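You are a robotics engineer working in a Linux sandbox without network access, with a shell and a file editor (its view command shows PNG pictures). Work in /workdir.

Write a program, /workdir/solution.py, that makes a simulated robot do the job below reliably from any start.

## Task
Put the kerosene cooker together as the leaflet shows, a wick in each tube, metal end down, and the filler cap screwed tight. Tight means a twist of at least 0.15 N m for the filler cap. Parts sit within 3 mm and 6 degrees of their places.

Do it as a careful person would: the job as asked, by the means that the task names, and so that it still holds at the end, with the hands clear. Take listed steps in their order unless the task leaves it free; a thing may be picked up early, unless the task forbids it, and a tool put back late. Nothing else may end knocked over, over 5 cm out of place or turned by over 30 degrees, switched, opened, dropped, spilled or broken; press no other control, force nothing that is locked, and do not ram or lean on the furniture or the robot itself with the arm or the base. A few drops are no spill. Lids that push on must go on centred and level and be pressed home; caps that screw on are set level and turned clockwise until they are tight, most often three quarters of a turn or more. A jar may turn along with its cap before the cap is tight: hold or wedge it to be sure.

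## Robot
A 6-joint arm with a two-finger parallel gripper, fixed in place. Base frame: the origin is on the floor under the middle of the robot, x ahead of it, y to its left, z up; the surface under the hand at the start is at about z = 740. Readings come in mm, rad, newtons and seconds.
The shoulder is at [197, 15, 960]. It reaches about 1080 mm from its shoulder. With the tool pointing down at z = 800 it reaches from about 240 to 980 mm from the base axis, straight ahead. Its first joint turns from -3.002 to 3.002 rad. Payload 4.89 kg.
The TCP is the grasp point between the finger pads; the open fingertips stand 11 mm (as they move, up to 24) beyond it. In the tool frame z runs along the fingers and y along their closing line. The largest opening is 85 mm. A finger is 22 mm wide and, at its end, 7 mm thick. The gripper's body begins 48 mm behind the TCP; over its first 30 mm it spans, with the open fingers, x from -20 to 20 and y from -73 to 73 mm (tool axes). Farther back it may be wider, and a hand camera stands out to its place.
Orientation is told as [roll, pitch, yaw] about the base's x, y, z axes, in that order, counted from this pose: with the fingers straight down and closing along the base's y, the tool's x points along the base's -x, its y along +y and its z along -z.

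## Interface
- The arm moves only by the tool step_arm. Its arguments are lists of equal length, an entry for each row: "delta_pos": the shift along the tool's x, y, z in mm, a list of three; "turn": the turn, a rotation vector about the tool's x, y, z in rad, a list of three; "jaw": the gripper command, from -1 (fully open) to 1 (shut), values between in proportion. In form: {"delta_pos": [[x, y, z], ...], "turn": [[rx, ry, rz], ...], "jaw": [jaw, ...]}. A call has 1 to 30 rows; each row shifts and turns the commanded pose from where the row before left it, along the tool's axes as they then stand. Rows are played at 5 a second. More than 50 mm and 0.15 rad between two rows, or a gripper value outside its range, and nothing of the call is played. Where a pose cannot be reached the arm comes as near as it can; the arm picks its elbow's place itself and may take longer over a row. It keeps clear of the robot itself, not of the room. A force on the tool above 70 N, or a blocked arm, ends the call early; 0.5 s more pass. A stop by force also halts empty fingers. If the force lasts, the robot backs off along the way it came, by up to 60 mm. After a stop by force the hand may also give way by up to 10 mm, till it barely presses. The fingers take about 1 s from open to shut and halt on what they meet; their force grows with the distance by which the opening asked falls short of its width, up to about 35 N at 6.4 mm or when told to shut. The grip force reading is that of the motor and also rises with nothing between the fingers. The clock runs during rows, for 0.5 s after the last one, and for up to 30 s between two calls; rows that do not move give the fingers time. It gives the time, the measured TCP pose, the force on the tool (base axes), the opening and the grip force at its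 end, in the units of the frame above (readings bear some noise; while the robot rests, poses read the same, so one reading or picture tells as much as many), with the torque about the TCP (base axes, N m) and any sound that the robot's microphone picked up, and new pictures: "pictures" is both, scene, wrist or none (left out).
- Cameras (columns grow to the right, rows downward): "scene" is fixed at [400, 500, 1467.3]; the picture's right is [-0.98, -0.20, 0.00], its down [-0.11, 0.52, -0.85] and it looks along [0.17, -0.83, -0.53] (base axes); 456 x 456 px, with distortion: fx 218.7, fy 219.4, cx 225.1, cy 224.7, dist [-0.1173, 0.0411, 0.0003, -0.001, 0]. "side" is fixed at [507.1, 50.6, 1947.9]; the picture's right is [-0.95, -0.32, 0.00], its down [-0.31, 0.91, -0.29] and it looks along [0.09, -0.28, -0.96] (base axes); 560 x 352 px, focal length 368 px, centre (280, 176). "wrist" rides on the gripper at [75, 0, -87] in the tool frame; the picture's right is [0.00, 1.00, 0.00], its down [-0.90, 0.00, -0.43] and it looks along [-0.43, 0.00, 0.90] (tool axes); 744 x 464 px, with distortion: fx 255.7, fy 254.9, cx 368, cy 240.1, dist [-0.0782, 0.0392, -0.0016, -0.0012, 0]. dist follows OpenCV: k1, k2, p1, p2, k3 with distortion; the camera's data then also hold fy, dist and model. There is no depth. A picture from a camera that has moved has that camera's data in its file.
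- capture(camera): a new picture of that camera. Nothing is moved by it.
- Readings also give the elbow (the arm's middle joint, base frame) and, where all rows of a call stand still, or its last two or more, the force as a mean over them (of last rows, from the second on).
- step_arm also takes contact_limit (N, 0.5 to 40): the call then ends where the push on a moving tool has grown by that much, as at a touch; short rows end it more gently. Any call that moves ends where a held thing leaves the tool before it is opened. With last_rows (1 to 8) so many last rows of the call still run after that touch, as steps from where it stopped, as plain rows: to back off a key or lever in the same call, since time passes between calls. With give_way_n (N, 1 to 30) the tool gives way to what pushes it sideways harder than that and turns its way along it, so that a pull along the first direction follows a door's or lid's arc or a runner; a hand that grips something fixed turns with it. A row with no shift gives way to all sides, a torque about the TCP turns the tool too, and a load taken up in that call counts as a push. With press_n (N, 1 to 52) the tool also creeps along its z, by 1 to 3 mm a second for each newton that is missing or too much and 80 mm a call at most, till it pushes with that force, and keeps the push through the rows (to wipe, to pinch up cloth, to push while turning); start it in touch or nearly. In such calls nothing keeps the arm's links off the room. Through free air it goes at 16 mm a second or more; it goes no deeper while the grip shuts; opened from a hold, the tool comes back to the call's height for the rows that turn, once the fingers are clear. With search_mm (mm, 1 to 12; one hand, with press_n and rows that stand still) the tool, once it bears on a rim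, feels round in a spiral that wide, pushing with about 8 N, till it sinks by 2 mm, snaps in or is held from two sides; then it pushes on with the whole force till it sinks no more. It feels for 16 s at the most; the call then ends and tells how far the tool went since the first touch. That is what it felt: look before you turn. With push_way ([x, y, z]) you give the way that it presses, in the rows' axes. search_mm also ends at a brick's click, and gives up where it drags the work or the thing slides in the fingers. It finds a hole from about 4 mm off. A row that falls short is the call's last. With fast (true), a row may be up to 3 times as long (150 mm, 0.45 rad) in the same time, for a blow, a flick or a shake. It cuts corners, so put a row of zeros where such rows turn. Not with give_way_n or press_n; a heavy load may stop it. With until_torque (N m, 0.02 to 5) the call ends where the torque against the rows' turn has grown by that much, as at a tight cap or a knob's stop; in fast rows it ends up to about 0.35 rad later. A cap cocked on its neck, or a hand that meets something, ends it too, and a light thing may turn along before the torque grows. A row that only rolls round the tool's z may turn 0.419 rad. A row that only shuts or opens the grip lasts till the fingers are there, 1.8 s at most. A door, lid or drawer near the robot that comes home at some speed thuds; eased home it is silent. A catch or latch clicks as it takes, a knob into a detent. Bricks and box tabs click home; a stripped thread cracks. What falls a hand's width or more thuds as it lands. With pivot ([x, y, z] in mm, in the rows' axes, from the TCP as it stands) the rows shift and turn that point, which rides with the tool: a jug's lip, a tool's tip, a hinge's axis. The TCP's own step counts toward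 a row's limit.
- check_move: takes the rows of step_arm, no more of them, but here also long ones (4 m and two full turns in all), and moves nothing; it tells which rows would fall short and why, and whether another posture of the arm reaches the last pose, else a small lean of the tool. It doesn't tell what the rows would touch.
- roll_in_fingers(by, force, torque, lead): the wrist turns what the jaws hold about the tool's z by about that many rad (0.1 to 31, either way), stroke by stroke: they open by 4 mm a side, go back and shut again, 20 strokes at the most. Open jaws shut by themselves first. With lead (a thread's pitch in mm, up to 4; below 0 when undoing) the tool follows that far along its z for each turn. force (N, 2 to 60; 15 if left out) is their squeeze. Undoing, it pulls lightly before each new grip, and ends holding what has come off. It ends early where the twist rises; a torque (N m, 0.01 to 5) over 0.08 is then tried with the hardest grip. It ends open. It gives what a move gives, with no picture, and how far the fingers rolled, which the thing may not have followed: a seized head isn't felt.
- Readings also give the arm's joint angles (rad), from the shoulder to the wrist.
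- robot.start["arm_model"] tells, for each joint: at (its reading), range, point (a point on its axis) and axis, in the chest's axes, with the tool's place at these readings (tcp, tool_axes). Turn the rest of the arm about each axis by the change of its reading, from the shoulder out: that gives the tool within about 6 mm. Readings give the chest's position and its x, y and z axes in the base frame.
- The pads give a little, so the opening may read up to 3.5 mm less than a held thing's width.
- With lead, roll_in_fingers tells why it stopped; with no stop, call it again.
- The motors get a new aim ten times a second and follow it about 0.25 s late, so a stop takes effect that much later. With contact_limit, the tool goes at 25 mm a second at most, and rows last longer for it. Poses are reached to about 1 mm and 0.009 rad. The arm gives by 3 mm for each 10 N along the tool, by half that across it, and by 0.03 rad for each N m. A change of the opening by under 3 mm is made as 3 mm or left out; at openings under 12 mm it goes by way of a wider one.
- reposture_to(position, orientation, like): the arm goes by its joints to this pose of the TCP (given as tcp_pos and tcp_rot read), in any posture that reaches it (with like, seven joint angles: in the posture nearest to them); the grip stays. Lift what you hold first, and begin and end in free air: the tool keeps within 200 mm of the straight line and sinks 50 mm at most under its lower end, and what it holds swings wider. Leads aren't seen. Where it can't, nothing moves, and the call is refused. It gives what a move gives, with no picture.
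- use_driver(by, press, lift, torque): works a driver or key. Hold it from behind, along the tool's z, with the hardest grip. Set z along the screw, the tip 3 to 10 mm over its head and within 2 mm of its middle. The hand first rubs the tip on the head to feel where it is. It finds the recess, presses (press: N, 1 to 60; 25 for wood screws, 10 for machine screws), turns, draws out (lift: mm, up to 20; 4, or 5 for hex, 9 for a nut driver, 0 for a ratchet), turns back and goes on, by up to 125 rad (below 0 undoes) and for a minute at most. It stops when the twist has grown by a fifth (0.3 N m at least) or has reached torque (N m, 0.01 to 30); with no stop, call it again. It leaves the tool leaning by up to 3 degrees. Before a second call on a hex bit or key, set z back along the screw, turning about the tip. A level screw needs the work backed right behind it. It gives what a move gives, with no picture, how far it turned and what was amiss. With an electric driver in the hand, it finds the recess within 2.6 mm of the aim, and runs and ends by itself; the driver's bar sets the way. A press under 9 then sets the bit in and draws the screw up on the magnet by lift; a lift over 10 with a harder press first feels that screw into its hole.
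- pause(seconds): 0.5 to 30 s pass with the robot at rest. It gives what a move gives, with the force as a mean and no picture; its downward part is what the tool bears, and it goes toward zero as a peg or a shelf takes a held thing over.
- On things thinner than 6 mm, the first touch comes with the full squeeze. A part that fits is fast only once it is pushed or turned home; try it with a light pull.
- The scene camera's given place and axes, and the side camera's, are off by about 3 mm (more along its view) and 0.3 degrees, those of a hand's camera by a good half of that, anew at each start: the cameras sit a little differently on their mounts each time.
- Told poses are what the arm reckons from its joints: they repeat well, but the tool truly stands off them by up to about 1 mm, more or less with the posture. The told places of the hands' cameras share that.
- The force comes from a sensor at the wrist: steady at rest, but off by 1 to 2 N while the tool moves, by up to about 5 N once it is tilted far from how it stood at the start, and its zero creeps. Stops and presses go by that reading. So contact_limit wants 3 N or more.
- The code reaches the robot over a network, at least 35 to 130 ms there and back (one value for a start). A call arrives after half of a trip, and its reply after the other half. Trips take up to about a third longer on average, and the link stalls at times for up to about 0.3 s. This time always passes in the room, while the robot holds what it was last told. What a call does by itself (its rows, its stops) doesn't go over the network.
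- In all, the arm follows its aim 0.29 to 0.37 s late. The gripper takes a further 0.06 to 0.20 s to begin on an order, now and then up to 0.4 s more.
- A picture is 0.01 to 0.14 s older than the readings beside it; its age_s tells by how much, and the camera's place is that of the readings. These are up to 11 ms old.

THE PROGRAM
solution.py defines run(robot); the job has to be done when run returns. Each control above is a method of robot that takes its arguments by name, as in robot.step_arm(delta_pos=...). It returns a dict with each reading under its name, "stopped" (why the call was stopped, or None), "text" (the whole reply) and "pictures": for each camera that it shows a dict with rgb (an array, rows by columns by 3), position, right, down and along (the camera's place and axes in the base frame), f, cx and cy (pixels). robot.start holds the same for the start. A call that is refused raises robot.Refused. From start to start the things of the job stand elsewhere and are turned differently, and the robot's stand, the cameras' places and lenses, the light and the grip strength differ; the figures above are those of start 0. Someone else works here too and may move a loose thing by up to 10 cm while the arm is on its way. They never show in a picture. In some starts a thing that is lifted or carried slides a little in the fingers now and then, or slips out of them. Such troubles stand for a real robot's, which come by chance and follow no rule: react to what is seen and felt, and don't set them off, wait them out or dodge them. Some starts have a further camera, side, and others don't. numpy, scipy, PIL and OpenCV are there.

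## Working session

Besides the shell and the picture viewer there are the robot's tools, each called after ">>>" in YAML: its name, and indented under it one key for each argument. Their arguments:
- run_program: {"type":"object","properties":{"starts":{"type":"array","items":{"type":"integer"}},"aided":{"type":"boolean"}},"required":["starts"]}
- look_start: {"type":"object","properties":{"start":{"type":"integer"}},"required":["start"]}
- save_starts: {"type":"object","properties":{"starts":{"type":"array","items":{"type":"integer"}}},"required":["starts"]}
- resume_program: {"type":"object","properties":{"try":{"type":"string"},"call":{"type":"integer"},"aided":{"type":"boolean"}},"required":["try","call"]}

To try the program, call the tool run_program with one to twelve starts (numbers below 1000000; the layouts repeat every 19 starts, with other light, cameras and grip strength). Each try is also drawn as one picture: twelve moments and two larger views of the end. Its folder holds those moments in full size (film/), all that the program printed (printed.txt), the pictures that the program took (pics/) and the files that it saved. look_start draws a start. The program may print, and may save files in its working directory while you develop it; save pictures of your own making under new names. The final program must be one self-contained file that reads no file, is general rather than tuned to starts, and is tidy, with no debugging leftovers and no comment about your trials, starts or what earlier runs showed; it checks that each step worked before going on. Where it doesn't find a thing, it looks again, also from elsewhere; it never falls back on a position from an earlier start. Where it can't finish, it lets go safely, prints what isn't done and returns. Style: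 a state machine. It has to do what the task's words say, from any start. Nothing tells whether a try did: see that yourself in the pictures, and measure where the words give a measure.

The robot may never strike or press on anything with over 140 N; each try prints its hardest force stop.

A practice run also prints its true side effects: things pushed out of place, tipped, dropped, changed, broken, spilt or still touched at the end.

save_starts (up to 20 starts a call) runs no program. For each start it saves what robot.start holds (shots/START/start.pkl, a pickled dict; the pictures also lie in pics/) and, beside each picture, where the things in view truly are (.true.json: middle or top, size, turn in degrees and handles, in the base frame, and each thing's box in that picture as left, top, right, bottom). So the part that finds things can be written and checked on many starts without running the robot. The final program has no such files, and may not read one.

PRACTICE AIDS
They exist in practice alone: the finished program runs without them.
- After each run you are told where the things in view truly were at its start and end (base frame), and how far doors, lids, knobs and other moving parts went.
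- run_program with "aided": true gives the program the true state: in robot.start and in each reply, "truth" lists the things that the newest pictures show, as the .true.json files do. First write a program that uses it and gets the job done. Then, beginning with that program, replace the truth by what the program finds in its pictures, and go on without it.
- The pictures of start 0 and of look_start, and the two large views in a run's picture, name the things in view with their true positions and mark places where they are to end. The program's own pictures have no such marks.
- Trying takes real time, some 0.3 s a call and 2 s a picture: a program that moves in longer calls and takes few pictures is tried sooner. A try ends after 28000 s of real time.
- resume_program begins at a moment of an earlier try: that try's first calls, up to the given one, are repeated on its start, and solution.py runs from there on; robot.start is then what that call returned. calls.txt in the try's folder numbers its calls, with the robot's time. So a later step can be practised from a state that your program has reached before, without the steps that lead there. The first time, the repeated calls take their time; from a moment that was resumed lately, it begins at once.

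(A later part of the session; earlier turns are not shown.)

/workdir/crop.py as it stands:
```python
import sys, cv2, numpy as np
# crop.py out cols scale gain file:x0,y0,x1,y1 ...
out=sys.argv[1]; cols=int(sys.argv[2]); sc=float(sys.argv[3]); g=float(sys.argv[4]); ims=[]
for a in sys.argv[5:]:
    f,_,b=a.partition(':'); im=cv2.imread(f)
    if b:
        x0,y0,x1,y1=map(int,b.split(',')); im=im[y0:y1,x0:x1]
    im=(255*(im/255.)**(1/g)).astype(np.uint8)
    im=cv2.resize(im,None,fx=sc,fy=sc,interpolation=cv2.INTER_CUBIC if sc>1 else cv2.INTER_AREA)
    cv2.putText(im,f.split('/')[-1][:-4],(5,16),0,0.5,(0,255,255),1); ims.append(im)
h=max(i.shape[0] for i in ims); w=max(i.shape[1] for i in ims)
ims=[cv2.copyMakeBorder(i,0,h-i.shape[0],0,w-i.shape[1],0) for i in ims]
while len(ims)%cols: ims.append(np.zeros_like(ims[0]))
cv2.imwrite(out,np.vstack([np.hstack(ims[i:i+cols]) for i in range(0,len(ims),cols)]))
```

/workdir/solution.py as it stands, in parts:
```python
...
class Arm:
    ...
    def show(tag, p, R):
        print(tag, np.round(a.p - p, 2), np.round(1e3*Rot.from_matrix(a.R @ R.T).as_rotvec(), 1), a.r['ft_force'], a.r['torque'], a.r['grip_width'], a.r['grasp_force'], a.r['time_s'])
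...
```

>>> run_program:
  starts: [1]

```text
start 1: the program ran to its end; ended at 66 s after 62 calls; force stops 0; side effects: none; picture: runs/006_start1/film.png
truly, at the start (base frame, mm): stove tank middle [683.0, -399.0, 791.0], turned 136.0 degrees; stove wick middle [631.0, -106.0, 777.0], turned -135.0 degrees; stove wick middle [607.0, -130.0, 777.0], turned -135.0 degrees; stove wick middle [583.0, -154.0, 777.0], turned -135.0 degrees; stove wick middle [559.0, -178.0, 777.0], turned -135.0 degrees; stove wick middle [535.0, -202.0, 777.0], turned -135.0 degrees; stove wick middle [511.0, -226.0, 777.0], turned -135.0 degrees; inner burner sleeve middle [465.0, -500.0, 782.0], turned -110.0 degrees; outer burner sleeve middle [397.0, -411.0, 780.0], turned -134.0 degrees; heat shield middle [312.0, -556.0, 785.0], turned 68.0 degrees; stove leg middle [836.0, 74.0, 828.0], turned -139.0 degrees; stove leg middle [803.0, 44.0, 828.0], turned -139.0 degrees; stove leg middle [769.0, 15.0, 828.0], turned -139.0 degrees; top ring middle [934.0, -99.0, 749.0], turned 36.0 degrees; pot grate middle [441.0, -735.0, 754.0], turned -70.0 degrees; fuel strainer middle [284.0, -423.0, 754.0], turned 46.0 degrees
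truly, at the end (base frame, mm): stove tank middle [683.0, -399.0, 791.0], turned 136.0 degrees; inner burner sleeve middle [465.0, -500.0, 782.0], turned -110.0 degrees; outer burner sleeve middle [397.0, -411.0, 780.0], turned -134.0 degrees; heat shield middle [312.0, -556.0, 785.0], turned 68.0 degrees; stove leg middle [836.0, 74.0, 828.0], turned -139.0 degrees; stove leg middle [803.0, 44.0, 828.0], turned -139.0 degrees; stove leg middle [769.0, 15.0, 828.0], turned -139.0 degrees; top ring middle [934.0, -99.0, 749.0], turned 36.0 degrees; pot grate middle [441.0, -735.0, 754.0], turned -70.0 degrees; fuel strainer middle [284.0, -423.0, 754.0], turned 46.0 degrees; filler cap middle [483.0, -351.0, 748.0], turned -170.0 degrees; wick holder middle [571.0, -166.0, 753.0], turned -135.0 degrees; leaflet middle [1056.0, -435.0, 873.0], turned -149.0 degrees
2, 0.2, 0.1] [-0.03, 0.04, 0.0] 85.2 0.0 26.2
 pause [ 0.4  0.4 -1.2] [ 6.9 -2.   0. ] [0.3, 0.6, -0.2] [-0.08, 0.06, 0.0] 85.2 0.1 27.3
 zero [ 0.4  0.4 -1.1] [ 6.9 -2.   0. ] [0.2, 0.4, 0.2] [-0.05, 0.05, 0.01] 85.2 0.0 28.2
 fix [-0.6 -0.3  0.5] [-2.8  0.2  0. ] [0.6, 0.3, -0.3] [-0.04, 0.09, 0.0] 85.2 0.0 29.1
 fix [ 0.1 -0.5 -0.5] [-2.8  0.2  0. ] [0.4, 0.1, 0.0] [0.0, 0.07, 0.01] 85.2 0.0 30.0
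 fix [ 0.4  0.4 -0.6] [-2.8  0.2  0. ] [0.4, 0.0, 0.0] [0.02, 0.08, 0.02] 85.2 0.1 30.9
 fix [-0.7  0.2  0.3] [ 6.3 -1.2  0. ] [0.0, 0.6, -0.1] [-0.07, -0.01, 0.0] 85.2 0.1 31.8
 +0.3x [-1.   0.   0.3] [ 6.3 -1.2  0. ] [0.2, 0.5, -0.2] [-0.05, 0.02, -0.01] 85.2 0.0 32.7
 +0.3x [-1.3  0.   0.4] [ 6.3 -1.2  0. ] [0.1, 0.4, -0.2] [-0.05, 0.0, -0.01] 85.2 0.0 33.6
 +0.3x [-0.7 -0.4  0.4] [ 6.3 -1.2  0. ] [0.0, 0.5, -0.1] [-0.06, 0.01, -0.01] 85.2 0.0 34.6
 down20 [ 0.1 -0.2  0.8] [ 6.3 -1.2  0. ] [0.6, 0.2, 0.5] [-0.02, 0.09, 0.02] 85.2 0.1 35.7
move [0.2 0.5 0.3] [ 1.1 -3.3  2. ] [-0.1, -0.8, -0.2] [0.09, -0.05, 0.07] 85.2 0.0 38.0
 pause [0.1 0.3 0.3] [ 0.5 -6.2  4. ] [-0.3, -1.0, -0.6] [0.12, -0.08, 0.09] 85.2 0.0 39.0
 zero [0.1 0.3 0.3] [ 0.5 -6.2  4. ] [-0.4, -0.7, -0.5] [0.07, -0.11, 0.07] 85.2 0.0 40.0
 fix [0.1 0.4 0.2] [ 2.3  2.6 -5. ] [-0.2, -0.8, -0.4] [0.07, -0.06, 0.08] 85.2 0.1 40.9
 fix [-0.2 -0.6  0.1] [-5.6  3.2  2.7] [-0.1, -0.9, -0.8] [0.09, -0.08, 0.09] 85.2 0.1 41.8
 fix [0.1 0.4 0.3] [ 4.   2.2 -5.1] [-0.3, -1.1, -0.5] [0.11, -0.06, 0.1] 85.2 0.0 42.7
 fix [ 0.1 -0.1 -0.7] [-5.5 -5.   3.6] [0.4, -1.0, -0.8] [0.11, 0.0, 0.08] 85.2 0.2 43.6
 +0.3x [-0.3 -0.1 -0.8] [-5.5 -5.   3.6] [0.1, -0.8, -0.7] [0.09, -0.03, 0.08] 85.2 0.1 44.5
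 +0.3x [-0.6 -0.1 -0.8] [-5.5 -5.   3.6] [0.2, -1.4, -0.7] [0.16, -0.03, 0.11] 85.2 0.0 45.4
 +0.3x [ 0.  -0.1 -0.7] [-5.5 -5.   3.6] [-0.3, -1.1, -0.5] [0.13, -0.05, 0.09] 85.2 0.0 46.3
 down20 [ 1.   -0.3  -0.05] [-5.5 -5.   3.6] [0.0, -1.3, -0.2] [0.16, -0.02, 0.1] 85.2 0.2 47.4
dict_keys(['stopped', 'text', 'time_s', 'tcp_pos', 'tcp_rot', 'ft_force', 'torque', 'grip_width', 'grasp_force', 'joint angles', 'elbow', "joints allow a turn about the tool's z of", 'chest position', 'chest axes', 'pictures'])
move [ 620 -500  850] err [-0.5  0.2 -0.3] [0.0049 0.0011 0.003 ] [-0.2, 0.2, -0.1] 50.1
-1 85.2 0.1 51.0
-0.5 64.4 0.1 52.4
0 42.3 0.0 53.7
0.3 30.4 0.0 55.1
0.5 21.2 0.0 56.2
0.7 13.3 0.1 57.4
0.8 8.3 0.1 58.6
0.9 4.8 0.0 60.1
0.95 1.5 0.0 61.6
1.0 0.0 34.8 62.5
0.9 4.1 0.0 64.1
0.8 8.0 0.0 65.3
0.7 12.8 0.0 66.4
```

```bash
cd /workdir; head -24 runs/006_start1/printed.txt; P=runs/006_start1/pics; ls $P/*wrist.png; F=($P/*wrist.png); python3 crop.py pics/m2.png 2 1.1 1.5 ${F[1]} ${F[2]} ${F[3]} ${F[4]}
```

```text
move [0.2 0.1 0.4] [0. 0. 2.] [-0.1, 1.1, 0.5] [-0.13, -0.01, -0.01] 85.2 0.1 2.5
 pause [0.2 0.1 0.3] [0. 0. 2.] [0.2, 1.0, 0.1] [-0.12, 0.06, -0.01] 85.2 0.2 3.5
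 zero [0.2 0.2 0.3] [0. 0. 2.] [0.2, 1.0, 0.0] [-0.12, 0.05, -0.01] 85.2 0.2 4.4
 fix [0.2 0.2 0.3] [0. 0. 2.] [0.0, 1.0, 0.5] [-0.12, 0.03, 0.01] 85.2 0.1 5.3
 fix [0.2 0.2 0.3] [0. 0. 2.] [0.0, 0.9, 0.2] [-0.1, 0.04, -0.01] 85.2 0.1 6.2
 fix [ 0.1 -0.9  0.3] [ 0.  0. -7.] [0.3, 0.6, 0.3] [-0.05, 0.05, 0.0] 85.2 0.2 7.2
 fix [-0.8  0.2 -0.7] [ 0. -2.  2.] [-0.1, 0.5, 0.1] [-0.06, -0.01, 0.01] 85.2 0.1 8.1
 +0.3x [-1.1  0.1 -0.7] [0. 0. 2.] [0.1, 0.4, 0.6] [-0.05, 0.02, 0.0] 85.2 0.0 9.0
 +0.3x [-0.4  0.2 -0.8] [0. 0. 2.] [0.2, 0.1, 0.1] [-0.01, 0.02, 0.0] 85.2 0.1 9.9
 +0.3x [-0.7  0.2 -0.7] [0. 0. 2.] [0.3, 0.2, -0.1] [-0.04, 0.02, 0.01] 85.2 0.1 10.8
 down20 [ 0.1  0.1 -0.5] [0. 0. 2.] [0.3, -0.2, 0.3] [0.02, 0.04, 0.0] 85.2 0.0 11.9
move [ 0.2  0.9 -0.1] [-1.   3.5 -2. ] [-0.2, 0.4, 0.0] [-0.04, -0.03, 0.02] 85.2 0.1 13.8
 pause [-0.3  0.7 -0.2] [-0.2  2.8 -2. ] [-0.1, 0.2, -0.1] [-0.01, -0.01, 0.0] 85.2 0.1 14.9
 zero [-0.3  0.8 -0.2] [-0.2  2.8 -2. ] [0.3, 0.2, 0.2] [-0.03, 0.03, 0.0] 85.2 0.1 15.8
 fix [ 0.7 -0.6 -0.3] [-0.2  2.8 -2. ] [0.0, 0.0, -0.1] [0.0, 0.01, 0.01] 85.2 0.2 16.7
 fix [-0.3 -0.4  0.8] [-3.  -6.7  7. ] [-0.5, 0.2, 0.0] [-0.02, -0.06, 0.01] 85.2 0.1 17.6
 fix [-0.2  0.8 -0.1] [-0.2  2.8 -2. ] [-0.2, 0.3, -0.1] [-0.03, -0.03, 0.01] 85.2 0.1 18.6
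 fix [ 0.6 -0.9 -0.2] [-0.2  2.8 -2. ] [-0.5, 0.0, 0.2] [-0.01, -0.06, 0.01] 85.2 0.0 19.5
 +0.3x [ 0.3 -0.8 -0.2] [-0.2  2.8 -2. ] [-0.2, 0.4, 0.0] [-0.06, -0.02, 0.0] 85.2 0.1 20.4
 +0.3x [ 0.  -0.8 -0.2] [-0.2  2.8 -2. ] [-0.2, 0.1, -0.2] [-0.01, -0.01, 0.0] 85.2 0.0 21.3
 +0.3x [-0.3 -0.8 -0.2] [-0.2  2.8 -2. ] [0.0, 0.4, -0.1] [-0.06, 0.0, 0.0] 85.2 0.0 22.2
 down20 [ 1.4 -0.6 -0.3] [-0.2  2.8 -2. ] [0.5, 0.0, 0.5] [-0.02, 0.08, 0.0] 85.2 0.1 23.3
move [ 0.2  0.4 -1.1] [ 5.3 -4.7  1. ] [0.2, 0.2, 0.1] [-0.03, 0.04, 0.0] 85.2 0.0 26.2
 pause [ 0.4  0.4 -1.2] [ 6.9 -2.   0. ] [0.3, 0.6, -0.2] [-0.08, 0.06, 0.0] 85.2 0.1 27.3
runs/006_start1/pics/000_wrist.png
runs/006_start1/pics/056_wrist.png
runs/006_start1/pics/059_wrist.png
runs/006_start1/pics/063_wrist.png
runs/006_start1/pics/070_wrist.png
```

View /workdir/pics/m2.png

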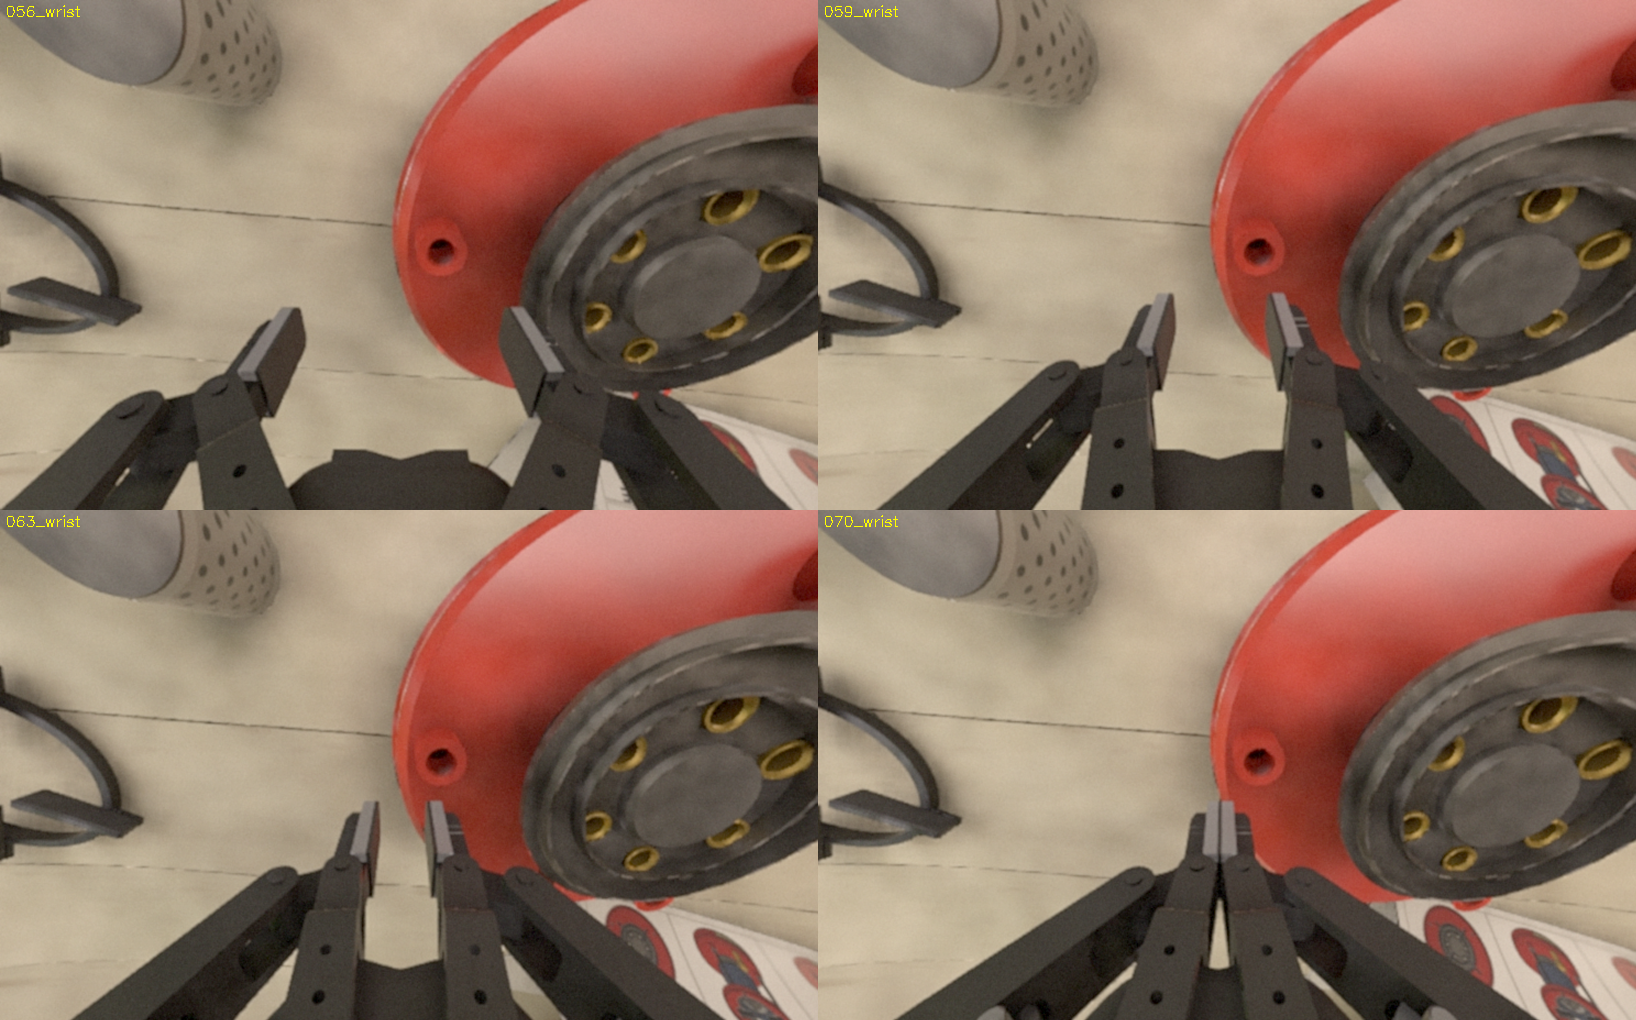

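```bash
mkdir -p /workdir/src; cd /workdir
cat > src/a_geometry.py <<'E'
"""Assembles the kerosene cooker in the leaflet's order, by wrist camera and touch.

Lengths are in mm, angles in rad, forces in N. A part's frame has its origin in
the middle of its underside and z along its axis; the tank's x points at its neck.
"""
import cv2
import numpy as np
from scipy.spatial.transform import Rotation

# ---------------------------------------------------------------- geometry

X, Y, Z = np.eye(3)
TOOL_DOWN = np.diag([-1.0, 1.0, -1.0])


def turn(vector):
    return Rotation.from_rotvec(vector).as_matrix()


def turn_vector(matrix):
    return Rotation.from_matrix(matrix).as_rotvec()


def unit(v):
    return v / np.linalg.norm(v, axis=-1, keepdims=True)


def heading(angle):
    return np.stack([np.cos(angle), np.sin(angle), np.zeros_like(angle)], axis=-1)


def bearing(v):
    return np.arctan2(v[1], v[0])


def wrap(angle, period=2 * np.pi):
    return (angle + period / 2) % period - period / 2


def apart(a, b):
    """Horizontal distance."""
    return np.linalg.norm((np.asarray(a) - b)[..., :2], axis=-1)


def swing(a, b):
    """The shortest rotation that takes direction a to direction b."""
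    axis = np.cross(a, b)
    size = np.linalg.norm(axis)
    return turn(axis / size * np.arctan2(size, a @ b)) if size > 1e-9 else np.eye(3)


class Pose:
    def __init__(self, p=(0, 0, 0), R=None):
        self.p = np.array(p, float)
        self.R = np.eye(3) if R is None else R

    def __mul__(self, other):
        return Pose(self.at(other.p), self.R @ other.R)

    def inv(self):
        return Pose(-self.R.T @ self.p, self.R.T)

    def at(self, points):
        return np.asarray(points, float) @ self.R.T + self.p

    def local(self, points):
        return (np.asarray(points, float) - self.p) @ self.R

    def shifted(self, by):
        return Pose(self.p + by, self.R)

    @property
    def yaw(self):
        return bearing(self.R[:, 0])

    @property
    def tilt(self):
        return np.arccos(np.clip(self.R[2, 2], -1, 1))


def upright(p, yaw=0.0):
    return Pose(p, turn(Z * yaw))


def pointing(yaw, lean=0.0):
    """Tool axes with the camera behind and the fingers leaning toward the bearing yaw."""
    return turn(Z * yaw) @ turn(-Y * lean) @ TOOL_DOWN


def in_boxes(eye, points, boxes):
    """Whether the sight line from eye to each point passes through one of the boxes."""
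    ray = points - eye
    ray = np.where(np.abs(ray) < 1e-9, 1e-9, ray)
    hit = np.zeros(points.shape[:-1], bool)
    for low, high in boxes:
        a, b = (low - eye) / ray, (high - eye) / ray
        near, far = np.minimum(a, b).max(-1), np.maximum(a, b).min(-1)
        hit |= (near < far) & (near < 1) & (far > 0)
    return hit


def in_drums(eye, points, drums):
    """The same for upright cylinders (x, y, radius, bottom, top)."""
    ray = points - eye
    rise = np.where(np.abs(ray[..., 2]) < 1e-9, 1e-9, ray[..., 2])
    run = (ray[..., :2] ** 2).sum(-1) + 1e-9
    hit = np.zeros(points.shape[:-1], bool)
    for x, y, radius, bottom, top in drums:
        a, b = (bottom + 0.3 - eye[2]) / rise, (top - 0.3 - eye[2]) / rise
        first, last = np.maximum(np.minimum(a, b), 0), np.minimum(np.maximum(a, b), 1)
        off = np.array([x, y]) - eye[:2]
        t = np.clip(ray[..., :2] @ off / run, first, last)
        gap = np.linalg.norm(ray[..., :2] * t[..., None] - off, axis=-1)
        hit |= (first < last) & (gap < radius - 0.3)
    return hit


E
cat > src/b_arm.py <<'E'
# ---------------------------------------------------------------- arm and hand

FULL_OPENING = 85.0
CAMERA_IN_TOOL = np.array([75.0, 0.0, -87.0])
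POSITION_STEP, ANGLE_STEP = 1.0, 0.009
STILL = (np.zeros(3), np.zeros(3))


def tip_reach(opening):
    """How far the fingertips stand beyond the TCP."""
    return 24.2 - 13.2 * (max(opening - 10, 0) / 75) ** 2.2


def hand_boxes(opening):
    """The fingers, their links and the palm as boxes in the tool frame."""
    half, tip = opening / 2, tip_reach(opening)
    right = [((-11, half, tip - 12), (11, half + 8, tip)),
             ((-11, half, tip - 38), (11, half + 13, tip - 12)),
             ((-15, half, tip - 58), (15, half + 27, tip - 38)),
             ((-20, 0, -85), (20, max(half + 31, 60), tip - 58))]
    left = [((a[0], -b[1], a[2]), (b[0], -a[1], b[2])) for a, b in right]
    palm = [((-38, -45, -200), (38, 45, -66))]
    return [(np.array(a, float), np.array(b, float)) for a, b in right + left + palm]


class Arm:
    """Moves the tool to absolute poses and keeps the newest readings."""

    def __init__(self, robot):
        self.robot = robot
        self._read(robot.start)
        self.aim = self.pose
        self.opening = self.width if self.reply["grasp_force"] < 10 else 0.0
        model = robot.start.get("arm_model")
        self._measure_links(model)

    def _measure_links(self, model):
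        self.hub, self.offset, self.length = np.array([60.0, 0, 960.0]), 134.0, 817.0
        self.wrist_link, self.tool_link, self.roll_range = 100.0, 242.0, 3.05

    def _read(self, reply):
        self.reply = reply
        self.pose = Pose(reply["tcp_pos"],
                         Rotation.from_euler("xyz", reply["tcp_rot"]).as_matrix() @ TOOL_DOWN)
        self.width = reply["grip_width"]
        self.force = np.array(reply["ft_force"], float)
        self.torque = np.array(reply["torque"], float)
        self.stopped = reply["stopped"]

    def posture(self, pose):
        """Distance from shoulder to wrist, and angle of the last joint, for a tool pose."""
        along = pose.R[:, 2]
        wrist = pose.p - self.tool_link * along - self.hub
        first = bearing(wrist) - np.arcsin(min(1, self.offset / np.hypot(*wrist[:2])))
        across = heading(first + np.pi / 2)
        link = unit(np.cross(across, along))
        span = np.linalg.norm(wrist + self.wrist_link * link - self.offset * across)
        return span, np.arctan2(along @ np.cross(link, pose.R[:, 0]), link @ pose.R[:, 0])

    def reaches(self, pose, spare=8.0, roll_spare=0.15):
        span, roll = self.posture(pose)
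        return 190 < span < self.length - spare and abs(roll) < self.roll_range - roll_spare

    def outward(self, p):
        """The yaw at which the last joint is in the middle of its range, for a place."""
        return bearing(p - self.hub) - np.arcsin(min(1, self.offset / apart(p, self.hub)))

    def play(self, rows, **options):
        """Plays rows of (shift, turn) in tool axes; False if they were stopped."""
        jaw = float(np.clip(1 - 2 * self.opening / FULL_OPENING, -1, 1))
        for first in range(0, len(rows), 30):
            batch = rows[first:first + 30]
            self._read(self.robot.step_arm(delta_pos=[list(map(float, row[0])) for row in batch],
                                           turn=[list(map(float, row[1])) for row in batch],
                                           jaw=[jaw] * len(batch), **options))
            for shift, spin in batch:
                self.aim = self.aim * Pose(shift, turn(spin))
            if self.stopped or "press_n" in options or "give_way_n" in options:
                self.aim = self.pose
            if self.stopped:
                return False
        return True

    def rows(self, start, goal, step, angle):
        """Rows along the straight line, rolling the way that the last joint can go."""
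        roll = self.posture(start)[1] - self.posture(goal)[1]
        tip = swing(start.R[:, 2], goal.R[:, 2])
        spin = turn_vector((tip @ start.R).T @ goal.R)[2]
        spin -= 2 * np.pi * np.round((spin + roll) / (2 * np.pi))
        tip = turn_vector(tip)
        count = int(max(1, np.ceil(np.linalg.norm(goal.p - start.p) / step),
                        np.ceil(np.hypot(spin, np.linalg.norm(tip)) / angle)))
        poses = [Pose(start.p + t * (goal.p - start.p), turn(t * tip) @ start.R @ turn(Z * t * spin))
                 for t in np.linspace(0, 1, count + 1)]
        steps = [a.inv() * b for a, b in zip(poses, poses[1:])]
        return [(s.p, turn_vector(s.R)) for s in steps]

    def move(self, *goals, step=40.0, angle=0.13, rest=1, **options):
        rows, start = [], self.aim
        for goal in goals:
            rows += self.rows(start, goal, step, angle)
            start = goal
        return self.play(rows + [STILL] * rest, **options)

    def settle(self, goal, point=(0, 0, 0)):
        """Brings a point of the tool to the motors' nearest step to where goal has it."""
        point = np.array(point, float)
        for _ in range(3):
            spin = turn_vector(goal.R @ self.pose.R.T)
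            spin = np.round(spin / ANGLE_STEP / 1.3) * ANGLE_STEP
            shift = goal.at(point) - self.pose.p - turn(spin) @ self.pose.R @ point
            shift = np.round(shift / POSITION_STEP / 1.15) * POSITION_STEP
            if not (shift[:2].any() or spin.any() or abs(shift[2]) > 1):
                break
            if np.linalg.norm(shift) > 20 or np.linalg.norm(spin) > 0.1:
                return False
            aim = self.aim
            if not self.play([(aim.R.T @ shift, aim.R.T @ spin), STILL]):
                return False
            self.aim = goal
        return True

    def feel(self, shift, limit=4.0, step=4.0):
        """Moves by a shift in base axes until something pushes back; True if it did."""
        return not self.move(self.aim.shifted(shift), step=step, rest=0, contact_limit=limit)

    def grip(self, opening):
        self.opening = opening
        self.play([STILL] * 2)

    def picture(self):
        reply = self.robot.capture(camera="wrist")
        if "tcp_pos" in reply:
            self._read(reply)
        return reply["pictures"]["wrist"]


E
cat > src/c_vision.py <<'E'
# ---------------------------------------------------------------- fitting outlines to pictures

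# How the colour changes across an edge, going outward; ANY takes a change of any kind.
ANY = np.zeros(3)
LIGHTER = np.full(3, 1 / 3)
REDDER = np.array([0.8, -0.8, 0.0])
YELLOWER = np.array([0.5, 0.5, -1.0])


class View:
    """A picture, its camera, and the hand as it stood in it."""

    def __init__(self, picture, mount, tool=None, opening=FULL_OPENING):
        self.rgb = np.asarray(picture["rgb"], np.float32)
        axes = np.array([picture["right"], picture["down"], picture["along"]], float).T
        self.told = Pose(picture["position"], turn(turn_vector(axes)))
        self.camera = self.told * mount
        self.focal = np.array([picture["f"], picture.get("fy", picture["f"])])
        self.centre = np.array([picture["cx"], picture["cy"]])
        self.lens = np.array(picture.get("dist", np.zeros(5)), float)
        self.tool, self.opening = tool, opening
        self._smoothed = {}

    def pixel(self, q):
        """Where points given in the camera's frame appear."""
        depth = np.maximum(q[..., 2], 1.0)
        x, y = np.clip(q[..., 0] / depth, -3, 3), np.clip(q[..., 1] / depth, -3, 3)
        k1, k2, p1, p2, k3 = self.lens
        r2 = x * x + y * y
        gain = 1 + r2 * (k1 + r2 * (k2 + r2 * k3))
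        return np.stack([x * gain + 2 * p1 * x * y + p2 * (r2 + 2 * x * x),
                         y * gain + 2 * p2 * x * y + p1 * (r2 + 2 * y * y)], -1) * self.focal + self.centre

    def project(self, points):
        return self.pixel(self.camera.local(points))

    def sees(self, points, blockers=()):
        """Whether points are in the picture and hidden neither by the hand nor by blockers."""
        uv = self.project(points)
        size = np.array(self.rgb.shape[1::-1])
        clear = np.all((uv > 4) & (uv < size - 5), axis=-1)
        if self.tool is not None:
            boxes = [(low - 1, high + 1) for low, high in hand_boxes(self.opening)]
            clear &= ~in_boxes(self.tool.local(self.camera.p), self.tool.local(points), boxes)
        for pose, drums in blockers:
            clear &= ~in_drums(pose.local(self.camera.p), pose.local(points), drums)
        return clear

    def colours(self, uv, blur=0.6):
        if blur not in self._smoothed:
            self._smoothed[blur] = cv2.GaussianBlur(self.rgb, (0, 0), blur)
        flat = uv.reshape(-1, 2).astype(np.float32)
        grid = np.pad(flat, ((0, -len(flat) % 512), (0, 0))).reshape(-1, 512, 2)
        values = cv2.remap(self._smoothed[blur], grid, None, cv2.INTER_LINEAR,
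                           borderMode=cv2.BORDER_REPLICATE)
        return values.reshape(-1, 3)[:len(flat)].reshape(uv.shape[:-1] + (3,))


class Sketch:
    """Collects the edges of a part that show from one eye point, in the part's frame."""

    def __init__(self, eye):
        self.eye = eye
        self.pieces = []

    def add(self, points, along, outward, tint, side=0):
        """side 1 keeps the edges of faces turned to the eye, -1 those of faces turned away."""
        rows = np.stack(np.broadcast_arrays(points, along, outward, tint), axis=1)
        facing = ((self.eye - rows[:, 0]) * rows[:, 2]).sum(1)
        self.pieces.append(rows[side * facing >= 0])

    def rim(self, radius, z, tint, side=0, at=(0, 0, 0)):
        angles = np.linspace(0, 2 * np.pi, int(np.clip(radius * 2.5, 18, 120)), endpoint=False)
        out = heading(angles)
        self.add(np.add(at, z * Z) + radius * out, heading(angles + np.pi / 2), out, tint, side)

    def flanks(self, radius, bottom, top, tint, at=(0, 0, 0)):
        distance = apart(self.eye, at)
        if distance > radius + 12:
            heights = np.linspace(bottom, top, int(max(3, (top - bottom) / 3)))[:, None] * Z
            for sign in (-1, 1):
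                out = heading(bearing(self.eye - at) + sign * np.arccos(radius / distance))
                self.add(heights + at + radius * out, Z, out, tint)

    def line(self, start, end, outward, tint, side=0):
        count = int(max(3, np.linalg.norm(end - start) / 2.5))
        self.add(np.linspace(start, end, count), unit(end - start), outward, tint, side)


class Edges:
    """The visible edge points of a part at a pose, as one view shows them."""

    def __init__(self, view, outline, pose, blockers=()):
        sketch = Sketch(pose.local(view.camera.p))
        outline(sketch)
        rows = np.concatenate(sketch.pieces)
        self.drawn = len(rows)
        rows = rows[view.sees(pose.at(rows[:, 0]), blockers)]
        self.view, self.local, self.tint = view, rows[:, 0], rows[:, 3]
        self.points = pose.at(self.local)
        self.uv = view.project(self.points)
        along, outward = (view.project(pose.at(self.local + 0.1 * rows[:, k])) - self.uv for k in (1, 2))
        self.along = unit(along + 1e-12)
        self.normal = self.along[:, ::-1] * [1, -1]
        self.normal *= np.where((outward * self.normal).sum(1) < 0, -1, 1)[:, None]

    def contrast(self, change):
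        """Colour changes (..., point, rgb) weighed by what each edge should show."""
        return np.where(self.tint.any(axis=1), (change * self.tint).sum(-1),
                        np.linalg.norm(change, axis=-1) / 1.7)

    def search(self, reach):
        """Offset (pixels, along the normal) and weight of the best edge near each point."""
        steps = np.arange(-reach - 1, reach + 1.01, 0.5)
        uv = self.uv + steps[:, None, None] * self.normal
        profile = sum(self.view.colours(uv + k * self.along) for k in (-0.8, 0, 0.8)) / 3
        slope, places = self.contrast(profile[2:] - profile[:-2]), steps[1:-1]
        peak = (slope[1:-1] >= slope[:-2]) & (slope[1:-1] >= slope[2:])
        nearness = np.exp(-0.5 * (places[1:-1, None] / reach) ** 2)
        best = np.argmax(peak * slope[1:-1] * nearness, axis=0)
        index = np.arange(len(best))
        a, b, c = (slope[best + k, index] for k in range(3))
        offset = places[best + 1] + 0.25 * np.clip((a - c) / np.minimum(a - 2 * b + c, -1e-6), -2, 2)
        return offset, peak[best, index] * np.clip((b - 2) / 8, 0, 1)

    def slopes(self):
        """Change of each point's offset with its place in the camera's frame."""
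        q = self.view.camera.local(self.points)
        return q, np.stack([((self.view.pixel(q + 0.01 * e) - self.uv) * self.normal).sum(1) / 0.01
                            for e in (X, Y, Z)], axis=1)


def scan(views, outline, pose, changes, blockers=(), blur=1.0):
    """Edge evidence, from 0 to 1, for a part at pose shifted by each of changes."""
    total, count = np.zeros(len(changes)), 0
    for view in views:
        edges = Edges(view, outline, pose, blockers)
        if len(edges.uv):
            uv = view.project(edges.points + changes[:, None])
            across = edges.normal * max(1.0, blur)
            contrast = edges.contrast(view.colours(uv + across, blur) - view.colours(uv - across, blur))
            total += (contrast / (np.abs(contrast) + 12)).sum(1)
            count += len(edges.uv)
    return total / max(count, 8)


def shifts(radius, step, a=X, b=Y):
    line = np.arange(-(radius // step), radius // step + 1) * step
    i, j = (g.ravel() for g in np.meshgrid(line, line))
    keep = np.hypot(i, j) <= radius + 1e-6
    return i[keep, None] * a + j[keep, None] * b


class Fit:
    """Fits a part's pose, and if asked the camera's mount, to the edges in some views.

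    slack is how far the pose may be off, as shifts along and turns about its own axes.
    """

    def __init__(self, views, outline, pose, slack, blockers=(), reaches=(4, 3, 2, 1.5),
                 mount=None, mount_slack=(1e-6,) * 6):
        self.pose, self.mount, self.quality, self.count = pose, mount, 0.0, 0
        prior = 1 / np.maximum(np.concatenate([slack, mount_slack]), 1e-6) ** 2
        change = np.zeros(12)
        for reach in reaches:
            rows, offsets, weights = [], [], []
            for view in views:
                edges = Edges(view, outline, self.pose, blockers)
                if len(edges.uv):
                    q, by_camera = edges.slopes()
                    by_part = by_camera @ view.camera.R.T @ self.pose.R
                    rows.append(np.hstack([by_part, np.cross(edges.local, by_part),
                                           -by_camera, -np.cross(q, by_camera)]))
                    offset, weight = edges.search(reach)
                    offsets.append(offset)
                    weights.append(weight)
            if not rows:
                return
            rows, offsets, weights = np.vstack(rows), np.concatenate(offsets), np.concatenate(weights)
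            step = np.zeros(12)
            for _ in range(6):
                trust = weights / (1 + ((offsets - rows @ step) / (0.35 * reach)) ** 2)
                normal = (rows.T * trust) @ rows + np.diag(prior)
                step = np.linalg.solve(normal, (rows.T * trust) @ offsets - prior * change)
            change += step
            self.pose = pose * Pose(change[:3], turn(change[3:6]))
            if mount is not None:
                self.mount = mount * Pose(change[6:9], turn(change[9:]))
                for view in views:
                    view.camera = view.told * self.mount
        self.count = len(weights)
        self.quality = float((weights * (np.abs(offsets - rows @ step) < 0.9)).sum() / max(self.count, 8))
        self.spread = np.sqrt(np.diag(np.linalg.inv(normal)))[:6]


E
cat > src/d_parts.py <<'E'
# ---------------------------------------------------------------- the parts

TUBES = [36 * heading(np.radians(30 + 60 * k)) + 95 * Z for k in range(6)]
SOCKETS = [100 * heading(np.radians(60 + 120 * k)) + 74 * Z for k in range(3)]
NECK = np.array([98.0, 0.0, 99.0])
BURNER = np.array([0.0, 0.0, 95.0])
RING_HOLES = [100 * heading(np.radians(60 + 120 * k)) for k in range(3)]
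TANK_DRUMS = [(0, 0, 121, 0, 47), (0, 0, 66, 88, 94), (0, 0, 60, 94, 103), (98, 0, 13.5, 50, 99)]


def tank_outline(sketch, neck=True, tubes=range(6), sockets=range(3), burner=True):
    sketch.rim(121.5, 47.5, -REDDER, side=-1)
    if burner:
        sketch.rim(66, 94, REDDER)
    if neck:
        sketch.rim(10.2, 0, LIGHTER, at=NECK)
        sketch.rim(13.5, 0, ANY, side=-1, at=NECK)
    for k in sockets:
        sketch.rim(6.9, 0, X, at=SOCKETS[k])
    for k in tubes:
        sketch.rim(8, 0.5, -YELLOWER, at=TUBES[k])
        sketch.rim(5.55, -0.3, Y, at=TUBES[k])


def strainer_outline(sketch):
    sketch.rim(13, 29, -YELLOWER, side=-1)
    sketch.rim(13, 27, -YELLOWER, side=1)
    sketch.rim(7.5, 29, ANY)


def cap_outline(sketch):
    sketch.rim(17.2, 16, -YELLOWER, side=-1)
    sketch.rim(17.2, 0, -YELLOWER, side=1)


def wick_outline(sketch):
    sketch.rim(5, 62, -Z, side=-1)
    sketch.rim(5, 62, ANY, side=1)
    sketch.flanks(5, 24, 60, ANY)


def drum_outline(radius, height):
    def outline(sketch):
        sketch.rim(radius, height, ANY)
        sketch.rim(radius, 0, ANY, side=1)
        sketch.flanks(radius, 4, height - 4, ANY)
    return outline


def leg_outline(sketch):
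    sketch.rim(6.5, 142, ANY, side=-1)
    sketch.rim(11.7, 19, LIGHTER)
    sketch.flanks(6.5, 32, 138, ANY)


def ring_outline(sketch):
    sketch.rim(68, 3, REDDER, side=1)
    sketch.rim(68, 1, REDDER, side=-1)
    sketch.rim(117.2, 18, -REDDER, side=-1)
    sketch.rim(117.2, 0, -REDDER, side=1)
    for hole in RING_HOLES:
        sketch.rim(5, 3, REDDER, at=hole)


def grate_outline(sketch):
    for radius, tint, top_side in ((67, LIGHTER, -1), (60, -LIGHTER, 1)):
        sketch.rim(radius, 10.6, tint, side=top_side)
        sketch.rim(radius, 0, tint, side=-top_side)
    for k in range(4):
        along, across = heading(k * np.pi / 2), heading((k + 1) * np.pi / 2)
        for z, side in ((28, -1), (11.5, 1)):
            for sign in (-1, 1):
                face = z * Z + sign * 3.5 * across
                sketch.line(face + 28 * along, face + 54 * along, sign * across, LIGHTER, side)
                sketch.line(face + 72 * along, face + 85 * along, sign * across, LIGHTER, side)
            for sign, radius in ((-1, 25.5), (1, 87.7)):
                end = z * Z + radius * along
                sketch.line(end - 2 * across, end + 2 * across, sign * along, LIGHTER, side)


E
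cat > build.sh <<'E'
#!/bin/bash
cd /workdir; cat src/[a-z]_*.py "$@" > solution.py; python3 -c "import solution"
E
chmod +x build.sh
cat > dev_exp.py <<'E'
import pickle, os
np.set_printoptions(precision=2, suppress=True, linewidth=160)
class Exp:
    def __init__(s, robot):
        s.robot = robot; s.a = Arm(robot); s.mount = Pose(); s.truth = {}; s.note(robot.start); s.table = 740.0
    def note(s, r):
        got = {}
        for t in r.get('truth', []): got.setdefault(t['name'], []).append(t)
        s.truth.update(got); return got
    def look(s):
        r = s.robot.capture(camera='wrist'); s.seen = s.note(r)
        if 'tcp_pos' in r: s.a._read(r)
        return View(r['pictures']['wrist'], s.mount, s.a.pose, s.a.width)
    def true(s, name, i=0):
        t = s.truth[name][i]; return upright([t['centre'][0], t['centre'][1], t['foot_top_z'][0]], np.radians(t['yaw'] - 90))
    def say(s, tag):
        a = s.a; print(tag, 'p', a.pose.p, 'F', a.force, 'T', a.torque, 'w', a.width, a.reply['grasp_force'], 't', a.reply['time_s'], (a.stopped or '')[:90], a.reply.get('sound', ''))
    def tell(s, *names):
        for n in names:
            for t in s.seen.get(n, []): print('   truth', n, t['centre'], t['yaw'], t['tilt'], t['foot_top_z'])
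    def travel(s, goal, z=1000):
        a = s.a; up = Pose([*a.aim.p[:2], max(z, a.aim.p[2])], a.aim.R); over = Pose([*goal.p[:2], max(z, goal.p[2])], goal.R)
        a.move(up, over, goal)
    def calibrate(s):
        a = s.a; tank = s.true('stove tank'); views = []; y0 = a.outward(tank.p)
        for z, yaws in ((1010, (1.57, -1.57)), (910, (-1.7, 0, 1.7))):
            for y in yaws:
                a.move(Pose([*tank.p[:2], z], pointing(y0 + y)), rest=2); views.append(s.look())
        ch = shifts(6, 1); tank = tank.shifted(ch[scan(views, tank_outline, tank, ch).argmax()])
        f = Fit(views, tank_outline, tank, (5, 5, 1, .002, .002, .05), [(tank, TANK_DRUMS[1:2] + TANK_DRUMS[3:])], (6, 4, 3, 2, 1.5, 1.5), Pose(), (2, 2, 2, .004, .004, .004))
        s.mount = f.mount; s.tank = f.pose
        print('calib', f.pose.p, np.degrees(f.pose.yaw), 'true', s.true('stove tank').p, np.degrees(s.true('stove tank').yaw), 'mount', f.mount.p, 1e3 * turn_vector(f.mount.R), f.quality)
        for v in views:
            g = Fit([v], tank_outline, s.tank, (3, 3, 3, .001, .001, .03), [(s.tank, TANK_DRUMS[1:2] + TANK_DRUMS[3:])]); print('   single', g.pose.p - s.tank.p, np.degrees(g.pose.yaw - s.tank.yaw).round(2), round(g.quality, 2))
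    def locate(s, name, outline, top, yaw, guess=None, height=40, yawslack=1e-6):
        a = s.a; g = guess or s.true(name); R = pointing(yaw)
        goal = Pose(g.p + (top + height) * Z - R @ (CAMERA_IN_TOOL * [1, 1, 0]), R)
        while not a.reaches(goal): goal = goal.shifted(-10 * heading(bearing(goal.p - a.hub)))
        s.travel(goal, 950); v = s.look()
        ch = shifts(6, .7); g = g.shifted(ch[scan([v], outline, g, ch).argmax()])
        f = Fit([v], outline, g, (3, 3, .5, 1e-6, 1e-6, yawslack), reaches=(3, 2, 1.5))
        print('locate', name, f.pose.p, np.degrees(f.pose.yaw).round(1), 'true', (guess or s.true(name)).p, 'q', round(f.quality, 2), f.count); return f.pose
    def pick(s, tips, R, opening, width, above=30):
        a = s.a; goal = Pose(tips - R[:, 2] * tip_reach(width), R); a.opening = opening
        a.move(goal.shifted(above * Z)); a.settle(goal.shifted(above * Z)); a.feel(-above * Z); s.say(' down')
        a.grip(0); s.say(' shut')
    def retank(s, outline=tank_outline, blockers=()):
        v = s.look(); f = Fit([v], outline, s.tank, (2, 2, 1, 1e-6, 1e-6, .02), [(s.tank, TANK_DRUMS[1:2] + TANK_DRUMS[3:])] + list(blockers))
        print(' tank', f.pose.p - s.tank.p, np.degrees(f.pose.yaw - s.tank.yaw).round(2), round(f.quality, 2), f.count); return f.pose
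    def save(s, tag):
        pickle.dump({k: v for k, v in s.__dict__.items() if k in ('truth', 'table')} | dict(mount=(s.mount.p, s.mount.R), tank=(s.tank.p, s.tank.R)), open(tag + '.pkl', 'wb'))
    def load(s, path):
        d = pickle.load(open(path, 'rb')); s.truth = d['truth']; s.mount = Pose(*d['mount']); s.tank = Pose(*d['tank'])
    def bring(s, held, target, z=950, lift=10):
        a = s.a; goal = target.shifted(lift * Z) * held.inv(); s.travel(goal, z); return goal
    def strainer(s):
        a = s.a; p = s.true('fuel strainer'); yaw = np.radians(-45)
        p = s.locate('fuel strainer', strainer_outline, 29, yaw)
        s.pick(p.p + 23 * Z, pointing(yaw), 40, 26); held = a.pose.inv() * p
        s.bring(held, upright(s.tank.at(NECK), p.yaw)); t = s.retank()
        goal = upright(t.at(NECK) + 5 * Z, p.yaw) * held.inv(); a.move(goal); a.settle(goal, held.p); s.say(' hover')
        a.feel(-35 * Z); s.say(' in'); print('  part z', (a.pose * held).p - t.p)
        a.move(a.aim.shifted(Z)); a.grip(36); a.move(a.aim.shifted(40 * Z)); s.look(); s.tell('fuel strainer')
    def cap(s):
        a = s.a; yaw = np.radians(-45)
        p = s.locate('filler cap', cap_outline, 17, yaw)
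        s.pick(p.p + 4 * Z, pointing(yaw), 50, 35); held = a.pose.inv() * p
        dy = a.outward(s.tank.at(NECK)) + 2.7 - yaw
        s.bring(held, upright(s.tank.at(NECK), p.yaw + dy)); t = s.retank(lambda k: tank_outline(k, neck=False))
        goal = upright(t.at(NECK) + 6 * Z, p.yaw + dy) * held.inv(); a.move(goal); a.settle(goal, held.p); s.say(' hover')
        a.feel(-25 * Z); s.say(' on'); print('  part z', (a.pose * held).p - t.p); s.look(); s.tell('filler cap')
        for i in range(10):
            ok = a.play([(np.zeros(3), Z * .14)] * 4, press_n=5, until_torque=.25); s.say(' turn %d' % i)
            if not ok: break
        print(a.reply['text']); s.look(); s.tell('filler cap', 'stove tank')
        a.grip(43); a.move(a.aim.shifted(40 * Z)); s.look(); s.tell('filler cap')
    def wick(s, g, k):
        a = s.a; yaw = np.radians(-45)
        p = s.locate('stove wick', wick_outline, 62, yaw, g)
        s.pick(p.p + 52 * Z, pointing(yaw), 24, 10, 20); held = a.pose.inv() * p
        s.bring(held, upright(s.tank.at(TUBES[k]), p.yaw), 940, 15); t = s.retank(lambda o: tank_outline(o, neck=False, tubes=range(k + 1, 6)))
        goal = upright(t.at(TUBES[k]) + 5 * Z, p.yaw) * held.inv(); a.move(goal); a.settle(goal, held.p); s.say(' hover')
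        a.feel(-60 * Z); s.say(' in'); print('  part z', (a.pose * held).p - t.at(TUBES[k]))
        a.move(a.aim.shifted(Z)); a.grip(18); a.move(a.aim.shifted(40 * Z)); s.look(); s.tell('stove wick')
def run(robot):
    e = Exp(robot); print(robot.capture(camera='wrist').keys()); a = e.a
    e.calibrate(); e.save('calib')
    a.move(Pose([650, -150, 1000], pointing(-.78))); e.look()
    wicks = [e.true('stove wick', i) for i in range(len(e.truth['stove wick']))]; print(len(wicks))
    e.strainer(); e.cap()
    for k in range(2): e.wick(wicks[k], k)
E
./build.sh dev_exp.py
```

```text
(no output)
```

>>> run_program:
  starts: [17]
  aided: true

```text
start 17: the program ran to its end; ended at 133 s after 87 calls; force stops 1, the hardest at 70 N; side effects: none; picture: runs/007_start17/film.png
truly, at the start (base frame, mm): stove tank middle [622.0, -260.0, 791.0], turned -132.0 degrees; stove wick middle [653.0, 8.0, 777.0], turned -134.0 degrees; stove wick middle [629.0, -16.0, 777.0], turned -134.0 degrees; stove wick middle [605.0, -41.0, 777.0], turned -134.0 degrees; stove wick middle [582.0, -65.0, 777.0], turned -134.0 degrees; inner burner sleeve middle [511.0, -440.0, 782.0], turned -142.0 degrees; outer burner sleeve middle [377.0, -401.0, 780.0], turned 4.0 degrees; heat shield middle [294.0, -546.0, 785.0], turned -128.0 degrees; stove leg middle [784.0, 177.0, 828.0], turned -133.0 degrees; stove leg middle [753.0, 145.0, 828.0], turned -133.0 degrees; stove leg middle [723.0, 112.0, 828.0], turned -133.0 degrees; top ring middle [850.0, -59.0, 749.0], turned -124.0 degrees; pot grate middle [556.0, -637.0, 754.0], turned 152.0 degrees; fuel strainer middle [515.0, -55.0, 754.0], turned 52.0 degrees; filler cap middle [505.0, -127.0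, 748.0], turned -44.0 degrees; leg holder middle [753.0, 145.0, 754.0], turned -43.0 degrees
truly, at the end (base frame, mm): stove tank middle [621.0, -260.0, 791.0], turned -133.0 degrees; stove wick middle [687.0, 47.0, 777.0], turned -141.0 degrees; stove wick middle [660.0, 25.0, 777.0], turned -141.0 degrees; stove wick middle [634.0, 4.0, 777.0], turned -141.0 degrees; stove wick middle [608.0, -18.0, 777.0], turned -141.0 degrees; stove wick middle [581.0, -39.0, 777.0], turned -143.0 degrees; stove wick middle [551.0, -60.0, 777.0], turned -154.0 degrees; inner burner sleeve middle [511.0, -440.0, 782.0], turned -142.0 degrees; outer burner sleeve middle [377.0, -401.0, 780.0], turned 4.0 degrees; heat shield middle [294.0, -546.0, 785.0], turned -128.0 degrees; stove leg middle [784.0, 177.0, 828.0], turned -133.0 degrees; stove leg middle [753.0, 145.0, 828.0], turned -133.0 degrees; stove leg middle [723.0, 112.0, 828.0], turned -133.0 degrees; top ring middle [850.0, -59.0, 749.0], turned -124.0 degrees; pot grate middle [556.0, -637.0, 754.0], turned 152.0 degrees; filler cap middle [549.0, -193.0, 842.0], turned 157.0 degrees
ime_s: 78.3
tcp_pos: [549.3, -193.5, 860.1]
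tcp_rot: [0.0, 0.002, 2.751]
ft_force: [2.0, -2.1, 6.1]
torque: [0.02, 0.01, 0.04]
grip_width: 34.8
grasp_force: 36.1
joint angles: [-0.635, 0.286, 0.0, 2.03, 2.318, 1.571, 2.899]
elbow: [160.9, -66.0, 1368.1]
joints allow a turn about the tool's z of: [0.175, -5.934]
chest position: [-0.1, -0.0, 959.8]
chest axes: [[1.0, 0.0, 0.0], [0.0, 1.0, 0.0], [0.0, 0.0, 1.0]]
stops so far: 1, the hardest at 70 N
   truth stove tank [621.0, -260.0, 791.0] -133.0 0 [740.0, 843.0]
locate stove wick [696.03  56.42 746.  ] 136.0 true [700.  57. 746.] q 0.07 18
 down p [696.3  56.  831.8] F [0.2 0.  1.7] T [-0.01  0.06 -0.03] w 24.1 0.1 t 91.7 stopped in row 5: the force on the tool changed by as much as was asked; the commanded pos 
 shut p [696.3  56.  831.8] F [ 0.  -0.1  0.6] T [ 0.    0.04 -0.01] w 0.0 27.7 t 93.2  
 tank [-0.39  0.9   0.07] -0.19 0.82 358
 hover p [ 585.7 -251.4  926. ] F [-0.1 -0.2  0.2] T [ 0.02 -0.01 -0.01] w 0.0 26.5 t 101.2  
 in p [ 585.3 -251.5  866.1] F [ 0.5 -0.5  1. ] T [0.06 0.05 0.01] w 0.0 27.1 t 104.8  
  part z [ -0.21  -0.59 -54.74]
   truth stove wick [687.0, 47.0, 777.0] -141.0 0 [746.0, 808.0]
   truth stove wick [660.0, 25.0, 777.0] -141.0 0 [746.0, 808.0]
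   truth stove wick [634.0, 4.0, 777.0] -141.0 0 [746.0, 808.0]
   truth stove wick [608.0, -18.0, 777.0] -141.0 0 [746.0, 808.0]
   truth stove wick [581.0, -39.0, 777.0] -143.0 0 [746.0, 808.0]
   truth stove wick [551.0, -60.0, 777.0] -154.0 10 [745.0, 809.0]
locate stove wick [671.94  32.   746.  ] 136.0 true [677.  32. 746.] q 0.15 18
 down p [671.6  32.  831.9] F [-0.2 -0.3  1.1] T [ 0.04 -0.03 -0.01] w 24.1 0.1 t 117.0 stopped in row 5: the force on the tool changed by as much as was asked; the commanded pos 
 shut p [671.6  32.  831.9] F [ 0.1 -0.4  0.6] T [0.04 0.01 0.  ] w 0.0 28.8 t 118.5  
 tank [-0.71  0.79 -0.14] -0.17 0.91 402
 hover p [ 594.9 -285.2  925.3] F [ 0.  -0.3  0.5] T [0.03 0.   0.01] w 0.0 28.7 t 125.3  
 in p [ 594.7 -284.9  865.7] F [ 0.7 -0.8  1.6] T [0.09 0.09 0.01] w 0.0 28.5 t 129.0  
  part z [ -0.69   0.06 -55.01]
   truth stove wick [687.0, 47.0, 777.0] -141.0 0 [746.0, 808.0]
   truth stove wick [660.0, 25.0, 777.0] -141.0 0 [746.0, 808.0]
   truth stove wick [634.0, 4.0, 777.0] -141.0 0 [746.0, 808.0]
   truth stove wick [608.0, -18.0, 777.0] -141.0 0 [746.0, 808.0]
   truth stove wick [581.0, -39.0, 777.0] -143.0 0 [746.0, 808.0]
   truth stove wick [551.0, -60.0, 777.0] -154.0 11 [745.0, 809.0]
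```

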